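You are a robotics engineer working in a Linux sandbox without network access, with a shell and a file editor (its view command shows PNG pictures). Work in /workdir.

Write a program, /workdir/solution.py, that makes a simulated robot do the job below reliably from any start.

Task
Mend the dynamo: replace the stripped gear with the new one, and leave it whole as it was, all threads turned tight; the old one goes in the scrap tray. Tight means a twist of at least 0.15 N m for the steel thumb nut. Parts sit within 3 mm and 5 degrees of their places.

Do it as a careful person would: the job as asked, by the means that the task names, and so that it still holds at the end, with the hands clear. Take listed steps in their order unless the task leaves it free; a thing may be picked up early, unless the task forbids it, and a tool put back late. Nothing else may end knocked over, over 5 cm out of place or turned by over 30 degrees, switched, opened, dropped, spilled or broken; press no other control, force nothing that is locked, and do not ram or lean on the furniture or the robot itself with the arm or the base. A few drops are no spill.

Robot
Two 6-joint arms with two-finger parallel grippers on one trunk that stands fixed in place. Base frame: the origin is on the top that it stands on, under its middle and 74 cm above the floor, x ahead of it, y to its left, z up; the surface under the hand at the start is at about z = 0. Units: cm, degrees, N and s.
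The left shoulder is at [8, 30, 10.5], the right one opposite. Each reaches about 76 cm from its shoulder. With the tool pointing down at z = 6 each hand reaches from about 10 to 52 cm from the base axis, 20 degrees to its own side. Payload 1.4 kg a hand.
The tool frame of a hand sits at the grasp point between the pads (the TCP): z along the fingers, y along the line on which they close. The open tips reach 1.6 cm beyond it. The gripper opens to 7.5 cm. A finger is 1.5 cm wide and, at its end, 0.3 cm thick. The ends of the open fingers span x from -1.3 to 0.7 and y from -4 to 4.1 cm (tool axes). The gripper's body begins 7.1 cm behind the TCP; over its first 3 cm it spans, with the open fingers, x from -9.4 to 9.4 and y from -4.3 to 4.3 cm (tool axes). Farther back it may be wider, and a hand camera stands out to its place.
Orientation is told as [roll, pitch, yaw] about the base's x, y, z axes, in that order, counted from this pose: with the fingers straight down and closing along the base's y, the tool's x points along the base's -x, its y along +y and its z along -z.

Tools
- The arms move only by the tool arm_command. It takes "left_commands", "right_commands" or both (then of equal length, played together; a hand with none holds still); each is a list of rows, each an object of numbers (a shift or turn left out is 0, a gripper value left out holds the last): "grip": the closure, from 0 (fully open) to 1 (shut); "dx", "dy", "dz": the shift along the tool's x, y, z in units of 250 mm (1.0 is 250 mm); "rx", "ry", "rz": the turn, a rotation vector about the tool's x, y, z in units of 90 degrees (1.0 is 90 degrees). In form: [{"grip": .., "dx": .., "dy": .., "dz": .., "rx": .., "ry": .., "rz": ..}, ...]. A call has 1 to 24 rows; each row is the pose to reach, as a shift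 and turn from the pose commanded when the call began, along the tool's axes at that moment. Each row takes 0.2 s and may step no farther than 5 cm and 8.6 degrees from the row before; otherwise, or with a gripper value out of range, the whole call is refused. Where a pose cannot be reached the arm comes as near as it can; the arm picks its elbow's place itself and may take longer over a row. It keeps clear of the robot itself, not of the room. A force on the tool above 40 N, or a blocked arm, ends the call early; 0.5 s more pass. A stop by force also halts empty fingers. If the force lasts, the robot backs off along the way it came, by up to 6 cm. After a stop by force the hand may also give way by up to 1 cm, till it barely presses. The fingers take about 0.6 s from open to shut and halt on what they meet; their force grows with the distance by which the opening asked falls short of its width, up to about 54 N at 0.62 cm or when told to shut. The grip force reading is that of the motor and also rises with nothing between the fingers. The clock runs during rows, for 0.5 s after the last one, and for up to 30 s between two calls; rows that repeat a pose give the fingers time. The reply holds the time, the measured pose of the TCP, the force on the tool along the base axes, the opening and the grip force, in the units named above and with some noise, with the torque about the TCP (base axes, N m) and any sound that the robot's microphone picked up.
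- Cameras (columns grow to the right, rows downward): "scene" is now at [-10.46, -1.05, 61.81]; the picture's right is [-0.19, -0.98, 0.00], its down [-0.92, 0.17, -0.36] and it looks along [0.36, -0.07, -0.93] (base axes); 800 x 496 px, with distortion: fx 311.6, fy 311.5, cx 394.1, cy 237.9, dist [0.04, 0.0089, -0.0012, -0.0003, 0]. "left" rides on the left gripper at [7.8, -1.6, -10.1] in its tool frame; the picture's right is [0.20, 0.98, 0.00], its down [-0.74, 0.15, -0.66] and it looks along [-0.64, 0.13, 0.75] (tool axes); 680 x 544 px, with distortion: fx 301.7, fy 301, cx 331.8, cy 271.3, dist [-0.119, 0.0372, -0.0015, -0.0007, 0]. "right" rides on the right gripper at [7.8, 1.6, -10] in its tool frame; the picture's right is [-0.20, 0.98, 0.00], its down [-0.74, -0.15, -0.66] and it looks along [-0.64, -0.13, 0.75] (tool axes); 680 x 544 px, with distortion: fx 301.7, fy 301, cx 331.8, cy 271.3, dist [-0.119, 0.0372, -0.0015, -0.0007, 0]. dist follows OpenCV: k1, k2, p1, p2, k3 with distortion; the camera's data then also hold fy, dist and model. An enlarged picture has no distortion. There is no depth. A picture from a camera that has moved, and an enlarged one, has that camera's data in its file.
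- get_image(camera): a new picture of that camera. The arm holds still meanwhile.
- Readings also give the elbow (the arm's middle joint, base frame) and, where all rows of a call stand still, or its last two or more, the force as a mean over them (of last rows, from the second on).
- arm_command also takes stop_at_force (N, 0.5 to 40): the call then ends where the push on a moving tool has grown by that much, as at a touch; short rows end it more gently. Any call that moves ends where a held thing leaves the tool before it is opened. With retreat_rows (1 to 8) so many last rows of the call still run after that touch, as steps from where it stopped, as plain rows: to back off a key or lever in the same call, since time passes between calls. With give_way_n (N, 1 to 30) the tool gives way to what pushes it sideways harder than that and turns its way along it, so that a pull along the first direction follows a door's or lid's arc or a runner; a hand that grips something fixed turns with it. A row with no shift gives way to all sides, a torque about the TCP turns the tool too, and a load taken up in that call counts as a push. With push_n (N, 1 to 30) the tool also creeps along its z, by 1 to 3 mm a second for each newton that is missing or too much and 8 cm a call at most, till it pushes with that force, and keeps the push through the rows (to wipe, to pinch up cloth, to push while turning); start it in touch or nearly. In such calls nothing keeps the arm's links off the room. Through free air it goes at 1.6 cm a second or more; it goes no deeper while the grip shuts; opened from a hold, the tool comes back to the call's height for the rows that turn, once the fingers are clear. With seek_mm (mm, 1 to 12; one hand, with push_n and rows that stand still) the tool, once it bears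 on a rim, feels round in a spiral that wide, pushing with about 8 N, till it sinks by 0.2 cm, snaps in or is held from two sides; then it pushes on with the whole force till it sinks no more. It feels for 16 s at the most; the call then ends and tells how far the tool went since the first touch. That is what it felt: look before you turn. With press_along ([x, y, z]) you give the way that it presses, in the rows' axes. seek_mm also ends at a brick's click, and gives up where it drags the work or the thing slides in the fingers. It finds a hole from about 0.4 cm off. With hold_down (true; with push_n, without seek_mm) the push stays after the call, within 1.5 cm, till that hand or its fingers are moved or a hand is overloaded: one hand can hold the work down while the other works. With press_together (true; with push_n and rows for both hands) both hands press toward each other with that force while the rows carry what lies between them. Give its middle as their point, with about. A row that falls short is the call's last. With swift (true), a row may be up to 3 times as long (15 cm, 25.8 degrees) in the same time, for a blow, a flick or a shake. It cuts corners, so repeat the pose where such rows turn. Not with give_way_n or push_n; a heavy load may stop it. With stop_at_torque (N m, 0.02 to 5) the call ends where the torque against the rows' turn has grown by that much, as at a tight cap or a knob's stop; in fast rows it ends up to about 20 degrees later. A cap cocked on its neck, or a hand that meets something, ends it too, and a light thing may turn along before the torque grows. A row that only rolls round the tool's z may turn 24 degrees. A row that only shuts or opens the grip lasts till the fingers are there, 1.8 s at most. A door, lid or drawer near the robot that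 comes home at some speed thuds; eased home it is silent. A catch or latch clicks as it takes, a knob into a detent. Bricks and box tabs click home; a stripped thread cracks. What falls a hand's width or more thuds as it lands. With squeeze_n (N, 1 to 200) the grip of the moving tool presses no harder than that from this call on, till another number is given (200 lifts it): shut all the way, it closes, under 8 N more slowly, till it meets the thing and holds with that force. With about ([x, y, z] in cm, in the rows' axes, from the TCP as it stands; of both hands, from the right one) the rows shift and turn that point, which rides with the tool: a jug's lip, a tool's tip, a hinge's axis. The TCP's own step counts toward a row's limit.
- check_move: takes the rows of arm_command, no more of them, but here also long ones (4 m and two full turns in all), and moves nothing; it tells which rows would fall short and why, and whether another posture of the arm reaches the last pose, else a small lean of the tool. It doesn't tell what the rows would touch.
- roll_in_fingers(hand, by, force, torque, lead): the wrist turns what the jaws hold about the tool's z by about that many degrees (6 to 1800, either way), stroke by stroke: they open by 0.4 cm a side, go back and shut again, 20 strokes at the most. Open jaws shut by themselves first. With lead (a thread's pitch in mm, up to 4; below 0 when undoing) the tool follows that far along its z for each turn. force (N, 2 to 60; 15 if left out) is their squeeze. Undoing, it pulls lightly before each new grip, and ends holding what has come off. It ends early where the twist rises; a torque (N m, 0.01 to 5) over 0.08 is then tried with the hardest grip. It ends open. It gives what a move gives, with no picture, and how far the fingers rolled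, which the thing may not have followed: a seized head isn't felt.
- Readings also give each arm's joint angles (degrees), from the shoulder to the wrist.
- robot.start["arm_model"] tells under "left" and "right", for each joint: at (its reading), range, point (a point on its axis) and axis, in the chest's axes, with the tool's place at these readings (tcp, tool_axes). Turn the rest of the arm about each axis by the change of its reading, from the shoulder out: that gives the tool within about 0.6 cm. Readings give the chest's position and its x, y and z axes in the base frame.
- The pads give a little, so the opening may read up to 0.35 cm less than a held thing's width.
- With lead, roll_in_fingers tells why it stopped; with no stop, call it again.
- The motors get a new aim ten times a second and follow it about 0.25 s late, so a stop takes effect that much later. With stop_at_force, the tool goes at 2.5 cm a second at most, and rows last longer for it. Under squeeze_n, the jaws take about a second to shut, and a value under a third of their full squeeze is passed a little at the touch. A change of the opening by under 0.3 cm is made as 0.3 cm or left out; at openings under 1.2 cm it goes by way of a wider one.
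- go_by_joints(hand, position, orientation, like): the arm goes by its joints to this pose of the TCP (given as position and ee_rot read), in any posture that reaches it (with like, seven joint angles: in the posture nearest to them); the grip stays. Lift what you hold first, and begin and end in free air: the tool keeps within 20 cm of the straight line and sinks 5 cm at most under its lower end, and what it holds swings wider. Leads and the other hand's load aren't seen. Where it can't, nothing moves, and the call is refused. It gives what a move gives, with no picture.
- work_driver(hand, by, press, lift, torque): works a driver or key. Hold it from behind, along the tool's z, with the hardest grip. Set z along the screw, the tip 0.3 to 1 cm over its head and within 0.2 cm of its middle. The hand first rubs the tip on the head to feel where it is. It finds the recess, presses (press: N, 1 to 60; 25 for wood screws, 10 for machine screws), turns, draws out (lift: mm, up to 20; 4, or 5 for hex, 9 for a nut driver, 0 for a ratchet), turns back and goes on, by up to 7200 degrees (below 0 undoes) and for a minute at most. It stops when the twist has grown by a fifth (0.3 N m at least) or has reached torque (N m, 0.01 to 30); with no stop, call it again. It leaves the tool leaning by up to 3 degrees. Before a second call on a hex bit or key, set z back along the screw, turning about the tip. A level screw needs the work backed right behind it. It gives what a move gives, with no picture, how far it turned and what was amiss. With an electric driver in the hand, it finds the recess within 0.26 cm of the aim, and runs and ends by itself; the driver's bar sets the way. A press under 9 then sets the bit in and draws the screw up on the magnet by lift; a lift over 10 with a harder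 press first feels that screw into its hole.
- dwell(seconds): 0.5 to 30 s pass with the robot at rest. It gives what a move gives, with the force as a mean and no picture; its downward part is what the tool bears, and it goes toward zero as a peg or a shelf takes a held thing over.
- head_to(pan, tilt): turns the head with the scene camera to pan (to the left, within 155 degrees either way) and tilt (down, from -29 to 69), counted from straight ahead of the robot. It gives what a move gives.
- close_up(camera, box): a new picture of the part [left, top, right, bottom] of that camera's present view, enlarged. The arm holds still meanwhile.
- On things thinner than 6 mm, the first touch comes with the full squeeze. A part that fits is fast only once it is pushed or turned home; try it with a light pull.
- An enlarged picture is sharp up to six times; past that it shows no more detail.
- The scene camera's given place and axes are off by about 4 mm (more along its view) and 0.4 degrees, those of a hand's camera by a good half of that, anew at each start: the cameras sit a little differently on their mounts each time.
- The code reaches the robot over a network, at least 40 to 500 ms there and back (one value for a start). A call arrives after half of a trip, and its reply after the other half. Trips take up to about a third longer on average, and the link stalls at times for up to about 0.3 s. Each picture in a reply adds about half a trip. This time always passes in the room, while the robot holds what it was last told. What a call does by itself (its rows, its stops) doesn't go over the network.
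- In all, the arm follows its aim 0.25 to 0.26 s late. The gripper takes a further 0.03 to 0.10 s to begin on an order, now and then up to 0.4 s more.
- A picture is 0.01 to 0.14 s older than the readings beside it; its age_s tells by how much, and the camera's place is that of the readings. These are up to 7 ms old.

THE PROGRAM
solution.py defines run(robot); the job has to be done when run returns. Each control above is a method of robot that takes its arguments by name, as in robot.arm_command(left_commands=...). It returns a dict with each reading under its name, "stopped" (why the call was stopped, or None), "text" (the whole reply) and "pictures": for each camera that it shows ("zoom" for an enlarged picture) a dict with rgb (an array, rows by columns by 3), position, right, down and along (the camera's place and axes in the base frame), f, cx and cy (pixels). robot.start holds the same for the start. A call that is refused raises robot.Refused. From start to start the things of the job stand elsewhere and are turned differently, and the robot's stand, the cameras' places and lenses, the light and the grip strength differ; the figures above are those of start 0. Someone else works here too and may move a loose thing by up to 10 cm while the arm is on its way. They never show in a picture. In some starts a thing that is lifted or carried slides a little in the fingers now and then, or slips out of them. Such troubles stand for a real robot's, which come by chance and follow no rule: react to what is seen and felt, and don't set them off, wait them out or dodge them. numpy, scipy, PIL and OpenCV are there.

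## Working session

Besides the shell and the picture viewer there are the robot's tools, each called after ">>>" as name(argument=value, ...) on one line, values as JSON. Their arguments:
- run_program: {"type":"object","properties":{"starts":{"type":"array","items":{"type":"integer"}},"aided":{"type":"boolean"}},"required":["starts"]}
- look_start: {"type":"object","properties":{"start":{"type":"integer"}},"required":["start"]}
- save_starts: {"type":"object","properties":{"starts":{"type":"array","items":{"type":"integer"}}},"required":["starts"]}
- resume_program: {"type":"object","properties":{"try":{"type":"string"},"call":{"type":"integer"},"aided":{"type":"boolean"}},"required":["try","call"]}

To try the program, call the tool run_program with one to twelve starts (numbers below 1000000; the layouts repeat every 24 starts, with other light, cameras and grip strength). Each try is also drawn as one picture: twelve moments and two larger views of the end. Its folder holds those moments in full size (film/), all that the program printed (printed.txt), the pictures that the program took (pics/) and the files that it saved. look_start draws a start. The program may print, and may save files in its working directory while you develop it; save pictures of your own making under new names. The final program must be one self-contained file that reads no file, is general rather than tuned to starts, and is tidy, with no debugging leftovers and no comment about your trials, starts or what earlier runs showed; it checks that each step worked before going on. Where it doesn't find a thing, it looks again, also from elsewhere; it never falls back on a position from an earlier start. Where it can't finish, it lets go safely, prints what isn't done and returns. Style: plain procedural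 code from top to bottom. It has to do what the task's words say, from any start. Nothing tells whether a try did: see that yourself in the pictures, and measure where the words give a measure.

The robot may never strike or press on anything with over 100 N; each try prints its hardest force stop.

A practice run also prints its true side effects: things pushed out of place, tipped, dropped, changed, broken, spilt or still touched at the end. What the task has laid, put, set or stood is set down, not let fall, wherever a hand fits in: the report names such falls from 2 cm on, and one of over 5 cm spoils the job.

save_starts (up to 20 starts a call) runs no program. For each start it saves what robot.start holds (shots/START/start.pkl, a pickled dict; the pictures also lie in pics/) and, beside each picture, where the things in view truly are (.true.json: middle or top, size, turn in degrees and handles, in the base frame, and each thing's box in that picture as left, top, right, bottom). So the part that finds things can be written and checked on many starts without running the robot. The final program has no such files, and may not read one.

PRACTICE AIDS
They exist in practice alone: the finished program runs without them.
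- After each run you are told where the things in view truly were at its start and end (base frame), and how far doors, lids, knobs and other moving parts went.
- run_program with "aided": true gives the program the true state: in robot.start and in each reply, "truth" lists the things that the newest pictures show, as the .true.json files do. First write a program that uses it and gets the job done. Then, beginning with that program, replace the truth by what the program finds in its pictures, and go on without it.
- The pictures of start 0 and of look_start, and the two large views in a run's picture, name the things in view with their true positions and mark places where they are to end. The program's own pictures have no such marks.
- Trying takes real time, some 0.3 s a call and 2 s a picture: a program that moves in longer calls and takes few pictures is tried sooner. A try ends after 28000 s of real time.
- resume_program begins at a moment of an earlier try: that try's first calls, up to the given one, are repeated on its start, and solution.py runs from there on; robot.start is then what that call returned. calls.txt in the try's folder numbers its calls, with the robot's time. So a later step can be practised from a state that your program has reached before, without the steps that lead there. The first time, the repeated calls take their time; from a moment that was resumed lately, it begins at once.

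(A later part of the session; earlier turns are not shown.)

```bash
cd /workdir/dev; python3 final.py; sed -n 1,620p ../solution.py
```

```text
unused top ['run']
1847 lines; longest 124 ; over 130: []
"""Mend the dynamo: take off the knob, the thumb nuts and the cover bar, lay the stripped gear in the scrap tray,
fit the new gear and put everything back. Lengths are in cm and angles in degrees; poses are 4 x 4 matrices."""

import cv2
import numpy as np
from scipy.linalg import block_diag
from scipy.ndimage import map_coordinates
from scipy.spatial.transform import Rotation

inv = np.linalg.inv
SIDE = {'left': 1.0, 'right': -1.0}
FOOT = {'left': (6.0, 30.0), 'right': (6.0, -30.0)}
DOWN = np.diag([-1.0, 1.0, -1.0, 1.0])
JOINT_LIMITS = np.array([[-148, 148], [-88, 118], [2, 175], [-88, 88], [2, 178], [-118, 118]], float)


# ---------------------------------------------------------------- geometry

def pose(x=0.0, y=0.0, z=0.0, rx=0.0, ry=0.0, rz=0.0):
    """A 4 x 4 pose from a shift and a rotation vector in degrees."""
    T = np.eye(4)
    T[:3, :3] = cv2.Rodrigues(np.radians([rx, ry, rz]))[0]
    T[:3, 3] = x, y, z
    return T


def numbers(T):
    """The inverse of pose()."""
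    return np.r_[T[:3, 3], Rotation.from_matrix(T[:3, :3]).as_rotvec(degrees=True)]


def carry(T, points):
    return np.asarray(points, float) @ T[:3, :3].T + T[:3, 3]


def unit(v):
    return v / np.maximum(np.linalg.norm(v, axis=-1, keepdims=True), 1e-9)


def wrap(angle, period=360.0):
    return (angle + period / 2) % period - period / 2


def heading(T):
    return np.degrees(np.arctan2(-T[0, 1], T[1, 1]))


def lean_of(T):
    return np.degrees(np.arccos(np.clip(T[2, 2], -1, 1)))


def upright(x, y, z, yaw):
    """The pose of a hand that points straight down."""
    return pose(x, y, z, rz=yaw) @ DOWN


def jacobian(function, x, step=1e-3):
    at = function(x)
    return at, np.stack([(function(x + d) - at) / step for d in np.eye(len(x)) * step], 1)


def forward(hand, q):
    s = SIDE[hand]
    return (pose(*FOOT[hand], 10.5, rz=-s * q[0]) @ pose(2, ry=q[1]) @ pose(z=26.4, ry=q[2] - 90)
            @ pose(24.5, 0, 6, ry=q[3] - 90) @ pose(z=-7.4, rx=s * (q[4] - 90)) @ pose(rz=s * q[5])
            @ pose(-4.44, 0, -16.6) @ DOWN)


def backward(hand, T):
    """The joint angles that give a pose with the hand pointing roughly down."""
    s = SIDE[hand]
    U = T @ DOWN
    wrist = carry(U, [4.44, 0, 16.6]) - [*FOOT[hand], 10.5]
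    swing = np.degrees(np.arctan2(wrist[1], wrist[0]))
    pitch, lean, roll = Rotation.from_matrix((pose(rz=-swing) @ U)[:3, :3]).as_euler('YXZ', degrees=True)
    r = np.hypot(wrist[0], wrist[1]) - 2 + 7.4 * np.sin(np.radians(pitch))
    z = wrist[2] + 7.4 * np.cos(np.radians(pitch))
    upper, fore, span = 26.4, np.hypot(24.5, 6), np.hypot(r, z)
    at_shoulder = np.degrees(np.arccos(np.clip((upper ** 2 + span ** 2 - fore ** 2) / (2 * upper * span), -1, 1)))
    at_elbow = np.degrees(np.arccos(np.clip((upper ** 2 + fore ** 2 - span ** 2) / (2 * upper * fore), -1, 1)))
    shoulder = np.degrees(np.arctan2(r, z)) - at_shoulder
    elbow = 180 - at_elbow + np.degrees(np.arctan2(6, 24.5))
    return np.array([-s * swing, shoulder, elbow, pitch + 180 - shoulder - elbow, 90 + s * lean, s * roll])


def joint_margin(q):
    return min((q - JOINT_LIMITS[:, 0]).min(), (JOINT_LIMITS[:, 1] - q).min())


# ---------------------------------------------------------------- pictures

def camera_pose(pic):
    u, _, vt = np.linalg.svd(np.array([pic['right'], pic['down'], pic['along']], float).T)
    T = pose(*pic['position'])
    T[:3, :3] = u @ vt
    return T


def project(pic, points):
    depth = np.maximum(points[..., 2], 0.5)
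    x, y = points[..., 0] / depth, points[..., 1] / depth
    if pic.get('dist') is not None:
        k1, k2, p1, p2, k3 = pic['dist']
        r2 = np.minimum(x * x + y * y, 3.0)
        k = 1 + r2 * (k1 + r2 * (k2 + r2 * k3))
        x, y = (x * k + 2 * p1 * x * y + p2 * (r2 + 2 * x * x),
                y * k + p1 * (r2 + 2 * y * y) + 2 * p2 * x * y)
    return np.stack([pic['f'] * x + pic['cx'], pic.get('fy', pic['f']) * y + pic['cy']], -1)


def sample(image, pixels):
    if image.ndim == 3:
        return np.stack([sample(image[..., c], pixels) for c in range(image.shape[2])], -1)
    return map_coordinates(image, [pixels[..., 1], pixels[..., 0]], order=1, mode='nearest')


def within(pic, pixels, margin=6):
    rows, columns = pic['rgb'].shape[:2]
    return ((pixels > margin) & (pixels < [columns - margin, rows - margin])).all(-1)


def in_view(pic, pixels):
    return within(pic, pixels) & (sample(pic['hidden'], pixels) < 0.5)


def prepared(pic):
    """The picture with its colour as floats and with maps of its blueness, darkness, tone and hidden parts."""
    colour = np.asarray(pic['rgb'], np.float32)
    soft = cv2.GaussianBlur(colour, (0, 0), 0.7)
    blue = (soft[..., 2] - soft[..., 0]) / (soft[..., 2] + soft[..., 0] + 20)
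    return dict(pic, colour=colour, soft=soft, blue=blue, dark=-np.log(soft.mean(2) + 10), tone=np.log(soft + 25),
                hidden=np.zeros_like(blue))


def edge_normals(pic, T, points, outward, along):
    """The pixels of outline points and the outward normals there."""
    at = project(pic, carry(T, points))
    tangent = unit(project(pic, carry(T, points + 0.02 * along)) - at)
    normal = np.stack([tangent[:, 1], -tangent[:, 0]], -1)
    sign = np.sign(np.sum(normal * (project(pic, carry(T, points + 0.02 * outward)) - at), -1))
    return at, normal * sign[:, None]


def find_steps(feature, at, normal, reach, inside=-np.inf, outside=np.inf):
    """Along each normal, the place and the size of the largest fall of a map, or change of a colour."""
    k = 6
    t = np.arange(-reach - k / 2, reach + k / 2 + 0.01, 0.5)
    values = np.atleast_3d(sample(feature, at[:, None] + normal[:, None] * t[:, None]))
    sums = np.cumsum(np.pad(values, ((0, 0), (1, 0), (0, 0))), 1)
    i = np.arange(k, len(t) - k)
    before, after = (sums[:, i] - sums[:, i - k]) / k, (sums[:, i + k + 1] - sums[:, i + 1]) / k
    if feature.ndim == 3:
        fall = np.linalg.norm(before - after, axis=-1)
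    else:
        before, after = before[..., 0], after[..., 0]
        fall = (before - after) * (before > np.reshape(inside, (-1, 1))) * (after < np.reshape(outside, (-1, 1)))
    best = (fall * (1 - 0.3 * np.abs(t[i]) / reach)).argmax(1)
    return t[i][best], fall[np.arange(len(at)), best]


def sharpen_steps(pic, at, normal, offset):
    """The same places to a fraction of a pixel, from the colours on both sides."""
    t = np.linspace(-3, 3, 25)
    profile = sample(pic['colour'], at[:, None] + normal[:, None] * (offset[:, None] + t)[..., None])
    inner, outer = profile[:, :4].mean(1), profile[:, -4:].mean(1)
    change = inner - outer
    share = np.einsum('ijk,ik->ij', profile - outer[:, None], change) / (np.sum(change ** 2, 1)[:, None] + 1e-6)
    return offset + (np.clip(share, 0, 1).mean(1) - 0.5) * 6.25


def robust_fit(misfit, x, scale, prior, steps=5):
    """Least squares that disregards outliers; prior is the inverse covariance of x about zero."""
    for _ in range(steps):
        error, J = jacobian(misfit, x)
        weight = 1 / (1 + (error / scale) ** 2) ** 2 / scale ** 2
        information = J.T @ (J * weight[:, None]) + prior
        x = x - np.linalg.solve(information, J.T @ (weight * error) + prior @ x)
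    return x, misfit(x), information


def box_outline(low, high, radius, eye, gap=0.35):
    """Points, outward normals and directions along the outline of a box with rounded edges."""
    low, high = np.array(low, float) + radius, np.array(high, float) - radius
    found = []
    for a in range(3):
        b, c = (a + 1) % 3, (a + 2) % 3
        for sb, sc in ((-1, -1), (-1, 1), (1, -1), (1, 1)):
            corner = np.zeros(3)
            corner[b], corner[c] = (high if sb > 0 else low)[b], (high if sc > 0 else low)[c]
            sight = (eye - corner) * (np.arange(3) != a)
            sine = radius / max(np.linalg.norm(sight), radius)
            for s in (-1, 1):
                normal = s * np.cross(unit(sight), np.eye(3)[a]) * np.sqrt(1 - sine ** 2) + unit(sight) * sine
                if normal[b] * sb > 0 and normal[c] * sc > 0:
                    for t in np.linspace(low[a] + 0.1, high[a] - 0.1, max(2, int((high[a] - low[a]) / gap))):
                        found.append([corner + radius * normal + t * np.eye(3)[a], normal, np.eye(3)[a]])
    return np.array(found).transpose(1, 0, 2)


def cogs(count, root, tip, root_angle=1.0, tip_angle=0.0, points=120):
    """The outline of a toothed wheel, with a tooth on its x axis."""
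    a = (np.arange(points) + 0.5) * 360 / points
    before, r, after = np.interp(np.abs(wrap(a + [[-0.1], [0], [0.1]], 360 / count)), [tip_angle, root_angle], [tip, root])
    slope = (after - before) / np.radians(0.2)
    radial = np.stack([np.cos(np.radians(a)), np.sin(np.radians(a))], 1)
    return radial * r[:, None], unit(radial * r[:, None] - radial[:, ::-1] * [-1, 1] * slope[:, None])


def circle(radius, x=0.0, points=40):
    places, outward = cogs(1, radius, radius, points=points)
    return places + [x, 0], outward


def line(start, end, points):
    return np.linspace(start, end, points), np.tile(unit(np.subtract(end, start))[::-1] * [1, -1], (points, 1))


def shape(*walls):
    """Upright walls, each an outline with its lower and upper level, as rows of x, y, normal, low and high."""
    return np.vstack([np.c_[places, outward, np.tile(levels, (len(places), 1))] for (places, outward), *levels in walls])


def wall_outline(walls, eye):
    """Points, outward normals and directions along the outline of such walls."""
    facing = np.sum(walls[:, 2:4] * (eye[:2] - walls[:, :2]), 1) > 0
    zero = np.zeros(len(walls))
    return (np.c_[walls[:, :2], np.where(facing, walls[:, 4], walls[:, 5])], np.c_[walls[:, 2:4], zero],
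            np.c_[-walls[:, 3], walls[:, 2], zero])


# ---------------------------------------------------------------- what is known of the robot and the room

# The ends of straight stretches of the left hand's open fingers' outline, in the tool frame.
FINGER_EDGES = np.array([
    [0.580, -4.483, -1.268, 0.578, -4.071, 1.006], [0.582, -5.705, -4.180, 0.594, -4.752, -1.917],
    [-0.997, -3.682, 0.841, -2.777, -3.774, -0.808], [0.656, 4.077, 1.073, 0.664, 4.482, -1.248],
    [0.677, 4.728, -1.885, 0.684, 5.684, -4.192], [-2.644, 3.830, -0.893, -0.967, 3.761, 0.926],
    [-0.334, 3.755, 1.435, 0.452, 3.791, 1.523]]).reshape(-1, 2, 3)
FINGER_HULL = np.array([[x, y, z] for z, xs, ys in ((1.65, (-0.7, 0.8), (0, 0.5)), (-4.4, (-6.6, 0.8), (0, 2.9)),
                                                    (-7.5, (-9.4, -1), (0, 3.2))) for x in xs for y in ys])
BODY_HULL = np.array([[x, y, z] for x in (-9.4, -1.4) for y in (-5.2, 5.2) for z in (-5.4, -9)])
TIP = 1.55
# The outlines of the trunk's foot and of the near end of the left arm's plate.
ROBOT_FEET = np.vstack([circle(5.2)[0], line((2.4, 20), (9.6, 20), 20)[0], line((9.6, 20), (9.6, 30), 20)[0]])
CASE_LOW, CASE_HIGH = (-12.25, -5.5, 0.0), (12.25, 5.5, 3.8)

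# The state of the filter: for each arm six lasting joint errors, six passing ones (play) and a
# shift; then the dynamo's x, y and heading.
ARM_SLOT = {'left': 0, 'right': 15}
LASTING = np.array([0.6, 0.8, 0.7, 2.8, 2.0, 2.8])
PASSING = np.array([0.16, 0.07, 0.07, 0.12, 0.12, 0.15])
S = {}


class Trouble(Exception):
    """A step that did not work and could not be made good."""


class Slipped(Exception):
    """What a hand held has left it."""


def begin(robot):
    S.update(robot=robot, read=robot.start, state=np.zeros(33), mount={}, lens=robot.start['pictures'], place={},
             held=dict.fromkeys(SIDE), span={}, fallen=set(), missed=[], heard='')
    S['doubt'] = {hand: arm_cover(hand) for hand in SIDE}
    S['cover'] = block_diag(S['doubt']['left'], S['doubt']['right'], np.eye(3))
    for hand in SIDE:
        S['mount'][hand] = inv(read_pose(hand)) @ camera_pose(robot.start['pictures'][hand])


def arm_cover(hand):
    """The covariance of an arm's errors: where the hand stands at first, they tilt it but hardly shift it."""
    mix = np.eye(15)
    mix[12:, :6] = -jacobian(lambda q: forward(hand, q)[:3, 3], backward(hand, read_pose(hand)))[1]
    return mix @ np.diag(np.r_[LASTING, PASSING, 0.5, 0.5, 0.4] ** 2) @ mix.T


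def read_pose(hand):
    T = pose(*S['read'][hand + '_position'])
    T[:3, :3] = Rotation.from_euler('xyz', S['read'][hand + '_ee_rot'], degrees=True).as_matrix()
    return T @ DOWN


def opening(hand):
    return S['read'][hand + '_grip_width']


def true_pose(hand, state=None):
    """Where the hand truly is, given its readings and its joints' errors."""
    e = (S['state'] if state is None else state)[ARM_SLOT[hand]:]
    q = backward(hand, read_pose(hand))
    return pose(*e[12:15]) @ forward(hand, q + e[:6] + e[6:12])


def joints_for(hand, T):
    """The joint readings at which the hand truly has this pose."""
    e = S['state'][ARM_SLOT[hand]:]
    return backward(hand, pose(*-e[12:15]) @ T) - e[:6] - e[6:12]


def winding(hand, T):
    """A pose's heading as the joints make it up, which does not wrap round."""
    q = joints_for(hand, T)
    return SIDE[hand] * (q[5] - q[0])


def dynamo(state=None):
    x, y, yaw = (S['state'] if state is None else state)[-3:]
    return pose(x, y, rz=yaw)


def loosen_dynamo(shift, turn):
    S['cover'][-3:, -3:] += np.diag([shift, shift, turn]) ** 2


def loosen_arm(hand, share):
    slot = slice(ARM_SLOT[hand], ARM_SLOT[hand] + 15)
    S['cover'][slot, slot] += share ** 2 * S['doubt'][hand]


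def note_motion(hand, before):
    """Let the filter forget the joints' play, by as much as the arm has moved."""
    moved = np.abs(backward(hand, read_pose(hand)) - backward(hand, before)).max()
    keep = np.exp(-0.1 - moved / 10)
    slot = np.arange(6) + ARM_SLOT[hand] + 6
    scale = np.ones_like(S['state'])
    scale[slot] = keep
    S['state'] *= scale
    S['cover'] *= np.outer(scale, scale)
    S['cover'][slot, slot] += PASSING ** 2 * (1 - keep ** 2)
    S['cover'][slot - 6, slot - 6] += 0.0002 * moved


# ---------------------------------------------------------------- moving

def act(hand, control, /, **arguments):
    before = read_pose(hand)
    S['read'] = getattr(S['robot'], control)(**arguments)
    S['heard'] += str(S['read'].get('heard') or '')
    note_motion(hand, before)
    if S['held'][hand] and opening(hand) < S['span'][hand] - 0.6:
        lose(hand)
    return S['read']


def lose(hand):
    """Note that the held part has fallen, and about where."""
    name, here = S['held'][hand], true_pose(hand)
    S['held'][hand] = None
    S['place'][hand, name] = pose(*here[:2, 3], rz=wrap(heading(here) + 70, 180) - 70)
    raise Slipped(f'the {name} has slipped out of the {hand} hand')


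def row_of(step):
    return dict(zip(('dx', 'dy', 'dz', 'rx', 'ry', 'rz'), map(float, step / [25, 25, 25, 90, 90, 90])))


def send(hand, steps, grip=None, **options):
    """Play poses that are given in the frame of the tool as it is now."""
    rows = [row_of(numbers(step)) | ({} if grip is None else {'grip': float(grip)}) for step in steps]
    return act(hand, 'arm_command', **{hand + '_commands': rows}, **options)


def from_foot(hand, place):
    """The distance and the bearing of a place from an arm's foot."""
    x, y = place[:2] - FOOT[hand]
    return np.hypot(x, y), np.degrees(np.arctan2(y, x))


def way_round(hand, start, goal):
    """Poses on an arc about the arm's foot, where the straight way would pass too near to it."""
    (r0, a0), (r1, a1) = from_foot(hand, start[:3, 3]), from_foot(hand, goal[:3, 3])
    nearest = min(from_foot(hand, place)[0] for place in np.linspace(start[:3, 3], goal[:3, 3], 21))
    if nearest > min(15.5, r0 - 1, r1 - 1):
        return []
    ends = [a0, wrap(heading(start) - a0)], [a1, wrap(heading(goal) - a1)]
    return [pose(*FOOT[hand], rz=bearing) @ upright(18, 0, goal[2, 3], roll)
            for bearing, roll in np.linspace(*ends, int(abs(a1 - a0) // 55) + 3)[1:-1]]


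def reachable(hand, goal):
    """Whether the hand can come down to this pose from above."""
    q = joints_for(hand, goal)
    if joint_margin(q) < 0 or abs(q[5]) > 108:
        return False
    here, above, rows = true_pose(hand), upright(*goal[:2, 3], 11, heading(goal)), []
    for T in way_round(hand, here, above) + [above, goal]:
        step = numbers(inv(read_pose(hand)) @ forward(hand, joints_for(hand, T)))
        if abs(step[5] + winding(hand, T) - winding(hand, here)) > 180:
            step[3:] -= 360 * unit(step[3:])
        rows.append(row_of(step))
    verdict = S['robot'].check_move(**{hand + '_commands': rows})['text']
    return str(len(rows)) not in verdict.split('(')[0]


def move(hand, goal, pace=2.5, spin=7.5, rest=0, pivot=(0, 0, 0), **options):
    """Go to a true pose, a pivot in the tool frame on a straight line; tell whether the move ran to its end."""
    for _ in range(4):
        here, origin = true_pose(hand), inv(read_pose(hand))
        shift = carry(goal, pivot) - carry(here, pivot)
        turn = winding(hand, goal) - winding(hand, here)
        lean = numbers(inv(here) @ pose(rz=-turn) @ goal)[3:]
        count = int(max(1, np.ceil(np.linalg.norm(shift) / pace), np.ceil((abs(turn) + np.linalg.norm(lean)) / spin)))
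        steps = []
        for f in np.arange(1, min(count, 24 - rest) + 1) / count:
            T = pose(rz=turn * f) @ here @ pose(0, 0, 0, *lean * f)
            T[:3, 3] = carry(here, pivot) + shift * f - T[:3, :3] @ pivot
            q = np.clip(joints_for(hand, T), JOINT_LIMITS[:, 0] + 0.5, JOINT_LIMITS[:, 1] - 0.5)
            steps.append(origin @ forward(hand, q))
        reply = send(hand, steps + steps[-1:] * rest, **options)
        if reply['stopped'] or 'out of reach' in reply['text']:
            return False
        if len(steps) == count:
            return True
    return False


def set_opening(hand, width):
    send(hand, [np.eye(4)], grip=1 - width / 7.5, squeeze_n=200)


def shut(hand, force):
    send(hand, [np.eye(4)] * 3, grip=1, squeeze_n=force)
    return opening(hand)


# ---------------------------------------------------------------- looking

def picture(camera):
    pic = prepared(S['robot'].get_image(camera=camera)['pictures'][camera])
    if camera in SIDE:
        pic['hidden'] = gripper_mask(camera, pic)
    return pic


def gripper_mask(hand, pic):
    mask = np.zeros(pic['rgb'].shape[:2], np.uint8)
    finger = FINGER_HULL + [0, opening(hand) / 2, 0]
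    for hull in (finger, finger * [1, -1, 1], BODY_HULL):
        cv2.fillConvexPoly(mask, cv2.convexHull(project(pic, carry(inv(S['mount'][hand]), hull)).astype(np.int32)), 1)
    return mask.astype(np.float32)


def enlarged(hand, point, width):
    """A close-up of a point that is given in the tool frame, about so many centimetres wide."""
    lens = S['lens'][hand]
    rows, columns = lens['rgb'].shape[:2]
    point = carry(inv(S['mount'][hand]), point)
    size = np.clip(width * lens['f'] / point[2], columns / 6, columns) * np.array([1, rows / columns])
    corner = np.clip(project(lens, point) - size / 2, 0, [columns, rows] - size)
    box = [int(round(v)) for v in np.r_[corner, corner + size]]
    return prepared(S['robot'].close_up(camera=hand, box=box)['pictures']['zoom'])


def hand_camera(hand, state=None):
    return true_pose(hand, state) @ S['mount'][hand]


def fit_mount(hand, pic):
    """Find where the camera sits on the hand from the outline of the open fingers."""
    edges = FINGER_EDGES * [1, SIDE[hand], 1]
    t = np.linspace(0, 1, 20)[:, None]
    points = (edges[:, :1] * (1 - t) + edges[:, 1:] * t).reshape(-1, 3)
    along = np.repeat(unit(edges[:, 1] - edges[:, 0]), 20, 0)

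    def pixels(x, points):
        return project(pic, carry(inv(pose(*x) @ S['mount'][hand]), points))

    x = np.zeros(3)
    for reach in (20, 10, 5, 2, 2):
        at = pixels(x, points)
        normal = SIDE[hand] * unit(pixels(x, points + 0.02 * along) - at)[:, ::-1] * [1, -1]
        offset, fall = find_steps(pic['dark'], at, normal, reach, inside=-4.6)
        seen = at + normal * (sharpen_steps(pic, at, normal, offset) if reach < 5 else offset)[:, None]
        x, error, _ = robust_fit(lambda x: np.sum((pixels(x, points) - seen) * normal, 1)[fall > 0.25],
                                 x, max(reach / 3, 0.5), np.eye(3) / 0.5 ** 2)
    S['mount'][hand] = pose(*x) @ S['mount'][hand]
    return np.sum(np.abs(error) < 0.7) > 100


def fit_case(pic, guess, prior, reaches, x=np.zeros(6)):
    """Fit the case's outline from a guess of its pose in the camera's frame; give the step from that guess, the
    information in it and the number of points that fit, which is none where the outline runs through even colour."""
    for reach in reaches:
        T = pose(*x) @ guess
        points, outward, along = box_outline(CASE_LOW, CASE_HIGH, 0.25, inv(T)[:3, 3])
        at, normal = edge_normals(pic, T, points, outward, along)
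        top = (points[:, 2] > 3) & (along[:, 2] == 0)
        offset, fall = find_steps(pic['blue'], at, normal, reach, np.where(top, 0.12, -0.15), np.where(top, 0.05, -0.12))
        seen = at + normal * (sharpen_steps(pic, at, normal, offset) if reach < 5 else offset)[:, None]
        use = in_view(pic, seen) & (fall > np.where(top, 0.2, 0.1)) & (carry(T, points)[:, 2] > 2)
        weight = np.where(top, 1, 0.2)
        x, error, information = robust_fit(
            lambda x: (weight * np.sum((project(pic, carry(pose(*x) @ guess, points)) - seen) * normal, 1))[use],
            x, reach / 3 if reach > 3 else 0.4, prior)
    sides = sample(pic['blue'], np.array([at - 3 * normal, at + 3 * normal]))
    astray = ((sides > 0.15).all(0) | (sides < -0.12).all(0) & top) & in_view(pic, at)
    return x, information, int(np.sum((np.abs(error) < 0.6) * np.where(top[use], 1, 0.5))) * (astray.sum() < 9)


def prior_about(T, spread):
    """The inverse covariance of a step pose(*x) @ T, from the spreads along and about T's own axes."""
    J = jacobian(lambda x: numbers(T @ pose(*x) @ inv(T)), np.zeros(6))[1]
    return inv(J @ np.diag(spread) ** 2 @ J.T)


def sight_case(hand, pic, most_surprise=4.0):
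    """Correct the filter by the case's outline in a hand's picture; tell whether that was found."""
    def case_in_camera(state):
        return inv(hand_camera(hand, state)) @ dynamo(state)

    guess = case_in_camera(S['state'])
    J = jacobian(lambda state: numbers(case_in_camera(state) @ inv(guess)), S['state'])[1]
    spread = J @ S['cover'] @ J.T + np.eye(6) * 1e-6
    blur = 300 * np.radians(np.sqrt(np.trace(spread[3:, 3:]))) + 15 * np.sqrt(np.trace(spread[:3, :3]))
    reaches = [r for r in (40, 25, 15, 8) if r < 5 * blur] + [4, 3, 3]
    variances, axes = np.linalg.eigh(spread)
    strides = 1.5 * (axes * np.sqrt(np.abs(variances))).T[2:] if blur > 15 else np.zeros((0, 6))
    fits = [fit_case(pic, guess, inv(spread), reaches, first) for first in [np.zeros(6), *strides, *-strides]]
    x, information, count = max(fits, key=lambda fit: fit[2])
    surprise = np.sqrt(x @ inv(spread) @ x)
    if count < 42 or surprise > most_surprise:
        return False
    gain = S['cover'] @ J.T @ inv(spread)
    S['state'] = S['state'] + gain @ x
    cover = S['cover'] - gain @ (spread - inv(information)) @ gain.T
    S['cover'] = (cover + cover.T) / 2
    return True


# ---------------------------------------------------------------- finding things

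def plan_view(pic, camera, z, low, high, step):
    """The picture as seen from above on the level z: its grid of places, their colours and which are in view."""
    x, y = np.meshgrid(np.arange(low[0], high[0], step), np.arange(low[1], high[1], step), indexing='ij')
    grid = np.stack([x, y, np.full_like(x, z)], -1)
    local = carry(inv(camera), grid)
    pixels = project(pic, local)
    seen = within(pic, pixels, 2) & (local[..., 2] > 0.55 * np.linalg.norm(local, axis=-1))
    return grid, sample(pic['soft'], pixels), seen & (sample(pic['hidden'], pixels) < 0.5)


def contrast(a, b):
    return (a - b) / (a + b + 20)


def is_blue(colour):
    return contrast(colour[..., 2], colour[..., 0]) > 0.14


def is_red(colour):
    return (contrast(colour[..., 0], colour[..., 1]) > 0.27) & (contrast(colour[..., 1], colour[..., 2]) < 0.15)


def is_yellow(colour):
    return (contrast(colour[..., 1], colour[..., 2]) > 0.32) & (contrast(colour[..., 0], colour[..., 1]) < 0.2)


def is_plain(colour):
    """Neither wood nor any strong colour."""
    warmth = contrast(colour[..., 0], colour[..., 2])
    strength = contrast(colour.max(-1), colour.min(-1))
    wood = warmth[(warmth > 0.07) & (strength < 0.36)]
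    return (warmth < 0.5 * (np.median(wood) if wood.size > 100 else 0.15)) & (strength < 0.17)


def is_bare(colour):
    """Of the table's own colour."""
    hue = np.stack([contrast(colour[..., 0], colour[..., 2]), contrast(colour[..., 0], colour[..., 1])], -1)
    wood = hue[(hue[..., 0] > 0.07) & (hue[..., 0] < 0.36)]
    usual = np.median(wood, 0) if len(wood) else np.ones(2)
    return (hue[..., 0] > 0.5 * usual[0]) & (hue[..., 0] < usual[0] + 0.17) & (np.abs(hue[..., 1] - usual[1]) < 0.06)


def best_places(grid, values, size, pattern, yaws, count=1, bias=0.0):
    """The poses at which a pattern of weights fits a plan view best, each with its score."""
    step = grid[1, 0, 0] - grid[0, 0, 0]
    u, v = np.meshgrid(*[np.arange(-round(size / step), round(size / step) + 1) * step] * 2, indexing='ij')
    scores = np.array([cv2.filter2D(values.astype(np.float32), -1, pattern(c * u + s * v, c * v - s * u).astype(np.float32),
                                    borderType=cv2.BORDER_CONSTANT)
                       for c, s in zip(np.cos(np.radians(yaws)), np.sin(np.radians(yaws)))])
    best, found = scores.max(0) + bias, []
    for _ in range(count):
        i = np.unravel_index(best.argmax(), best.shape)
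        found.append((best[i], pose(*grid[i][:2], rz=yaws[scores[(slice(None),) + i].argmax()])))
        best[np.linalg.norm(grid - grid[i], axis=-1) < 2] = -1
    return found


def share(mask):
    return mask / mask.sum()


def case_pattern(u, v):
    beyond = np.maximum(np.abs(u) - 12.25, np.abs(v) - 5.5)
    return share((beyond < 0) & (beyond > -1.5)) - 0.7 * share((beyond > 0.3) & (beyond < 2.5))


def spot_dynamo(pic, camera):
    """The dynamo's x, y and heading from anywhere in a picture, or None."""
    grid, colour, seen = plan_view(pic, camera, CASE_HIGH[2], (-5, -30), (45, 40), 0.2)
    score, rough = best_places(grid, is_blue(colour) & seen, 17, case_pattern, np.arange(-180, 0, 2))[0]
    if score < 0.35:
        return None
    guess = inv(camera) @ rough
    x, _, count = fit_case(pic, guess, prior_about(guess, [1.5, 1.5, 0.1, 0.1, 0.1, 4]), (20, 10, 6, 3, 3))
    found = camera @ pose(*x) @ guess
    return np.r_[found[:2, 3], heading(found)] if count > 40 else None


def place_dynamo(found):
    S['state'][-3:] = found
    S['cover'][-3:], S['cover'][:, -3:] = 0, 0
    loosen_dynamo(0.7, 1.0)


def find_dynamo(pic):
    """Find the dynamo with the scene camera, turning the head where this picture does not show it."""
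    for pan, tilt in ((0, 69), (30, 65), (-30, 65), (0, 50), (0, 69)):
```

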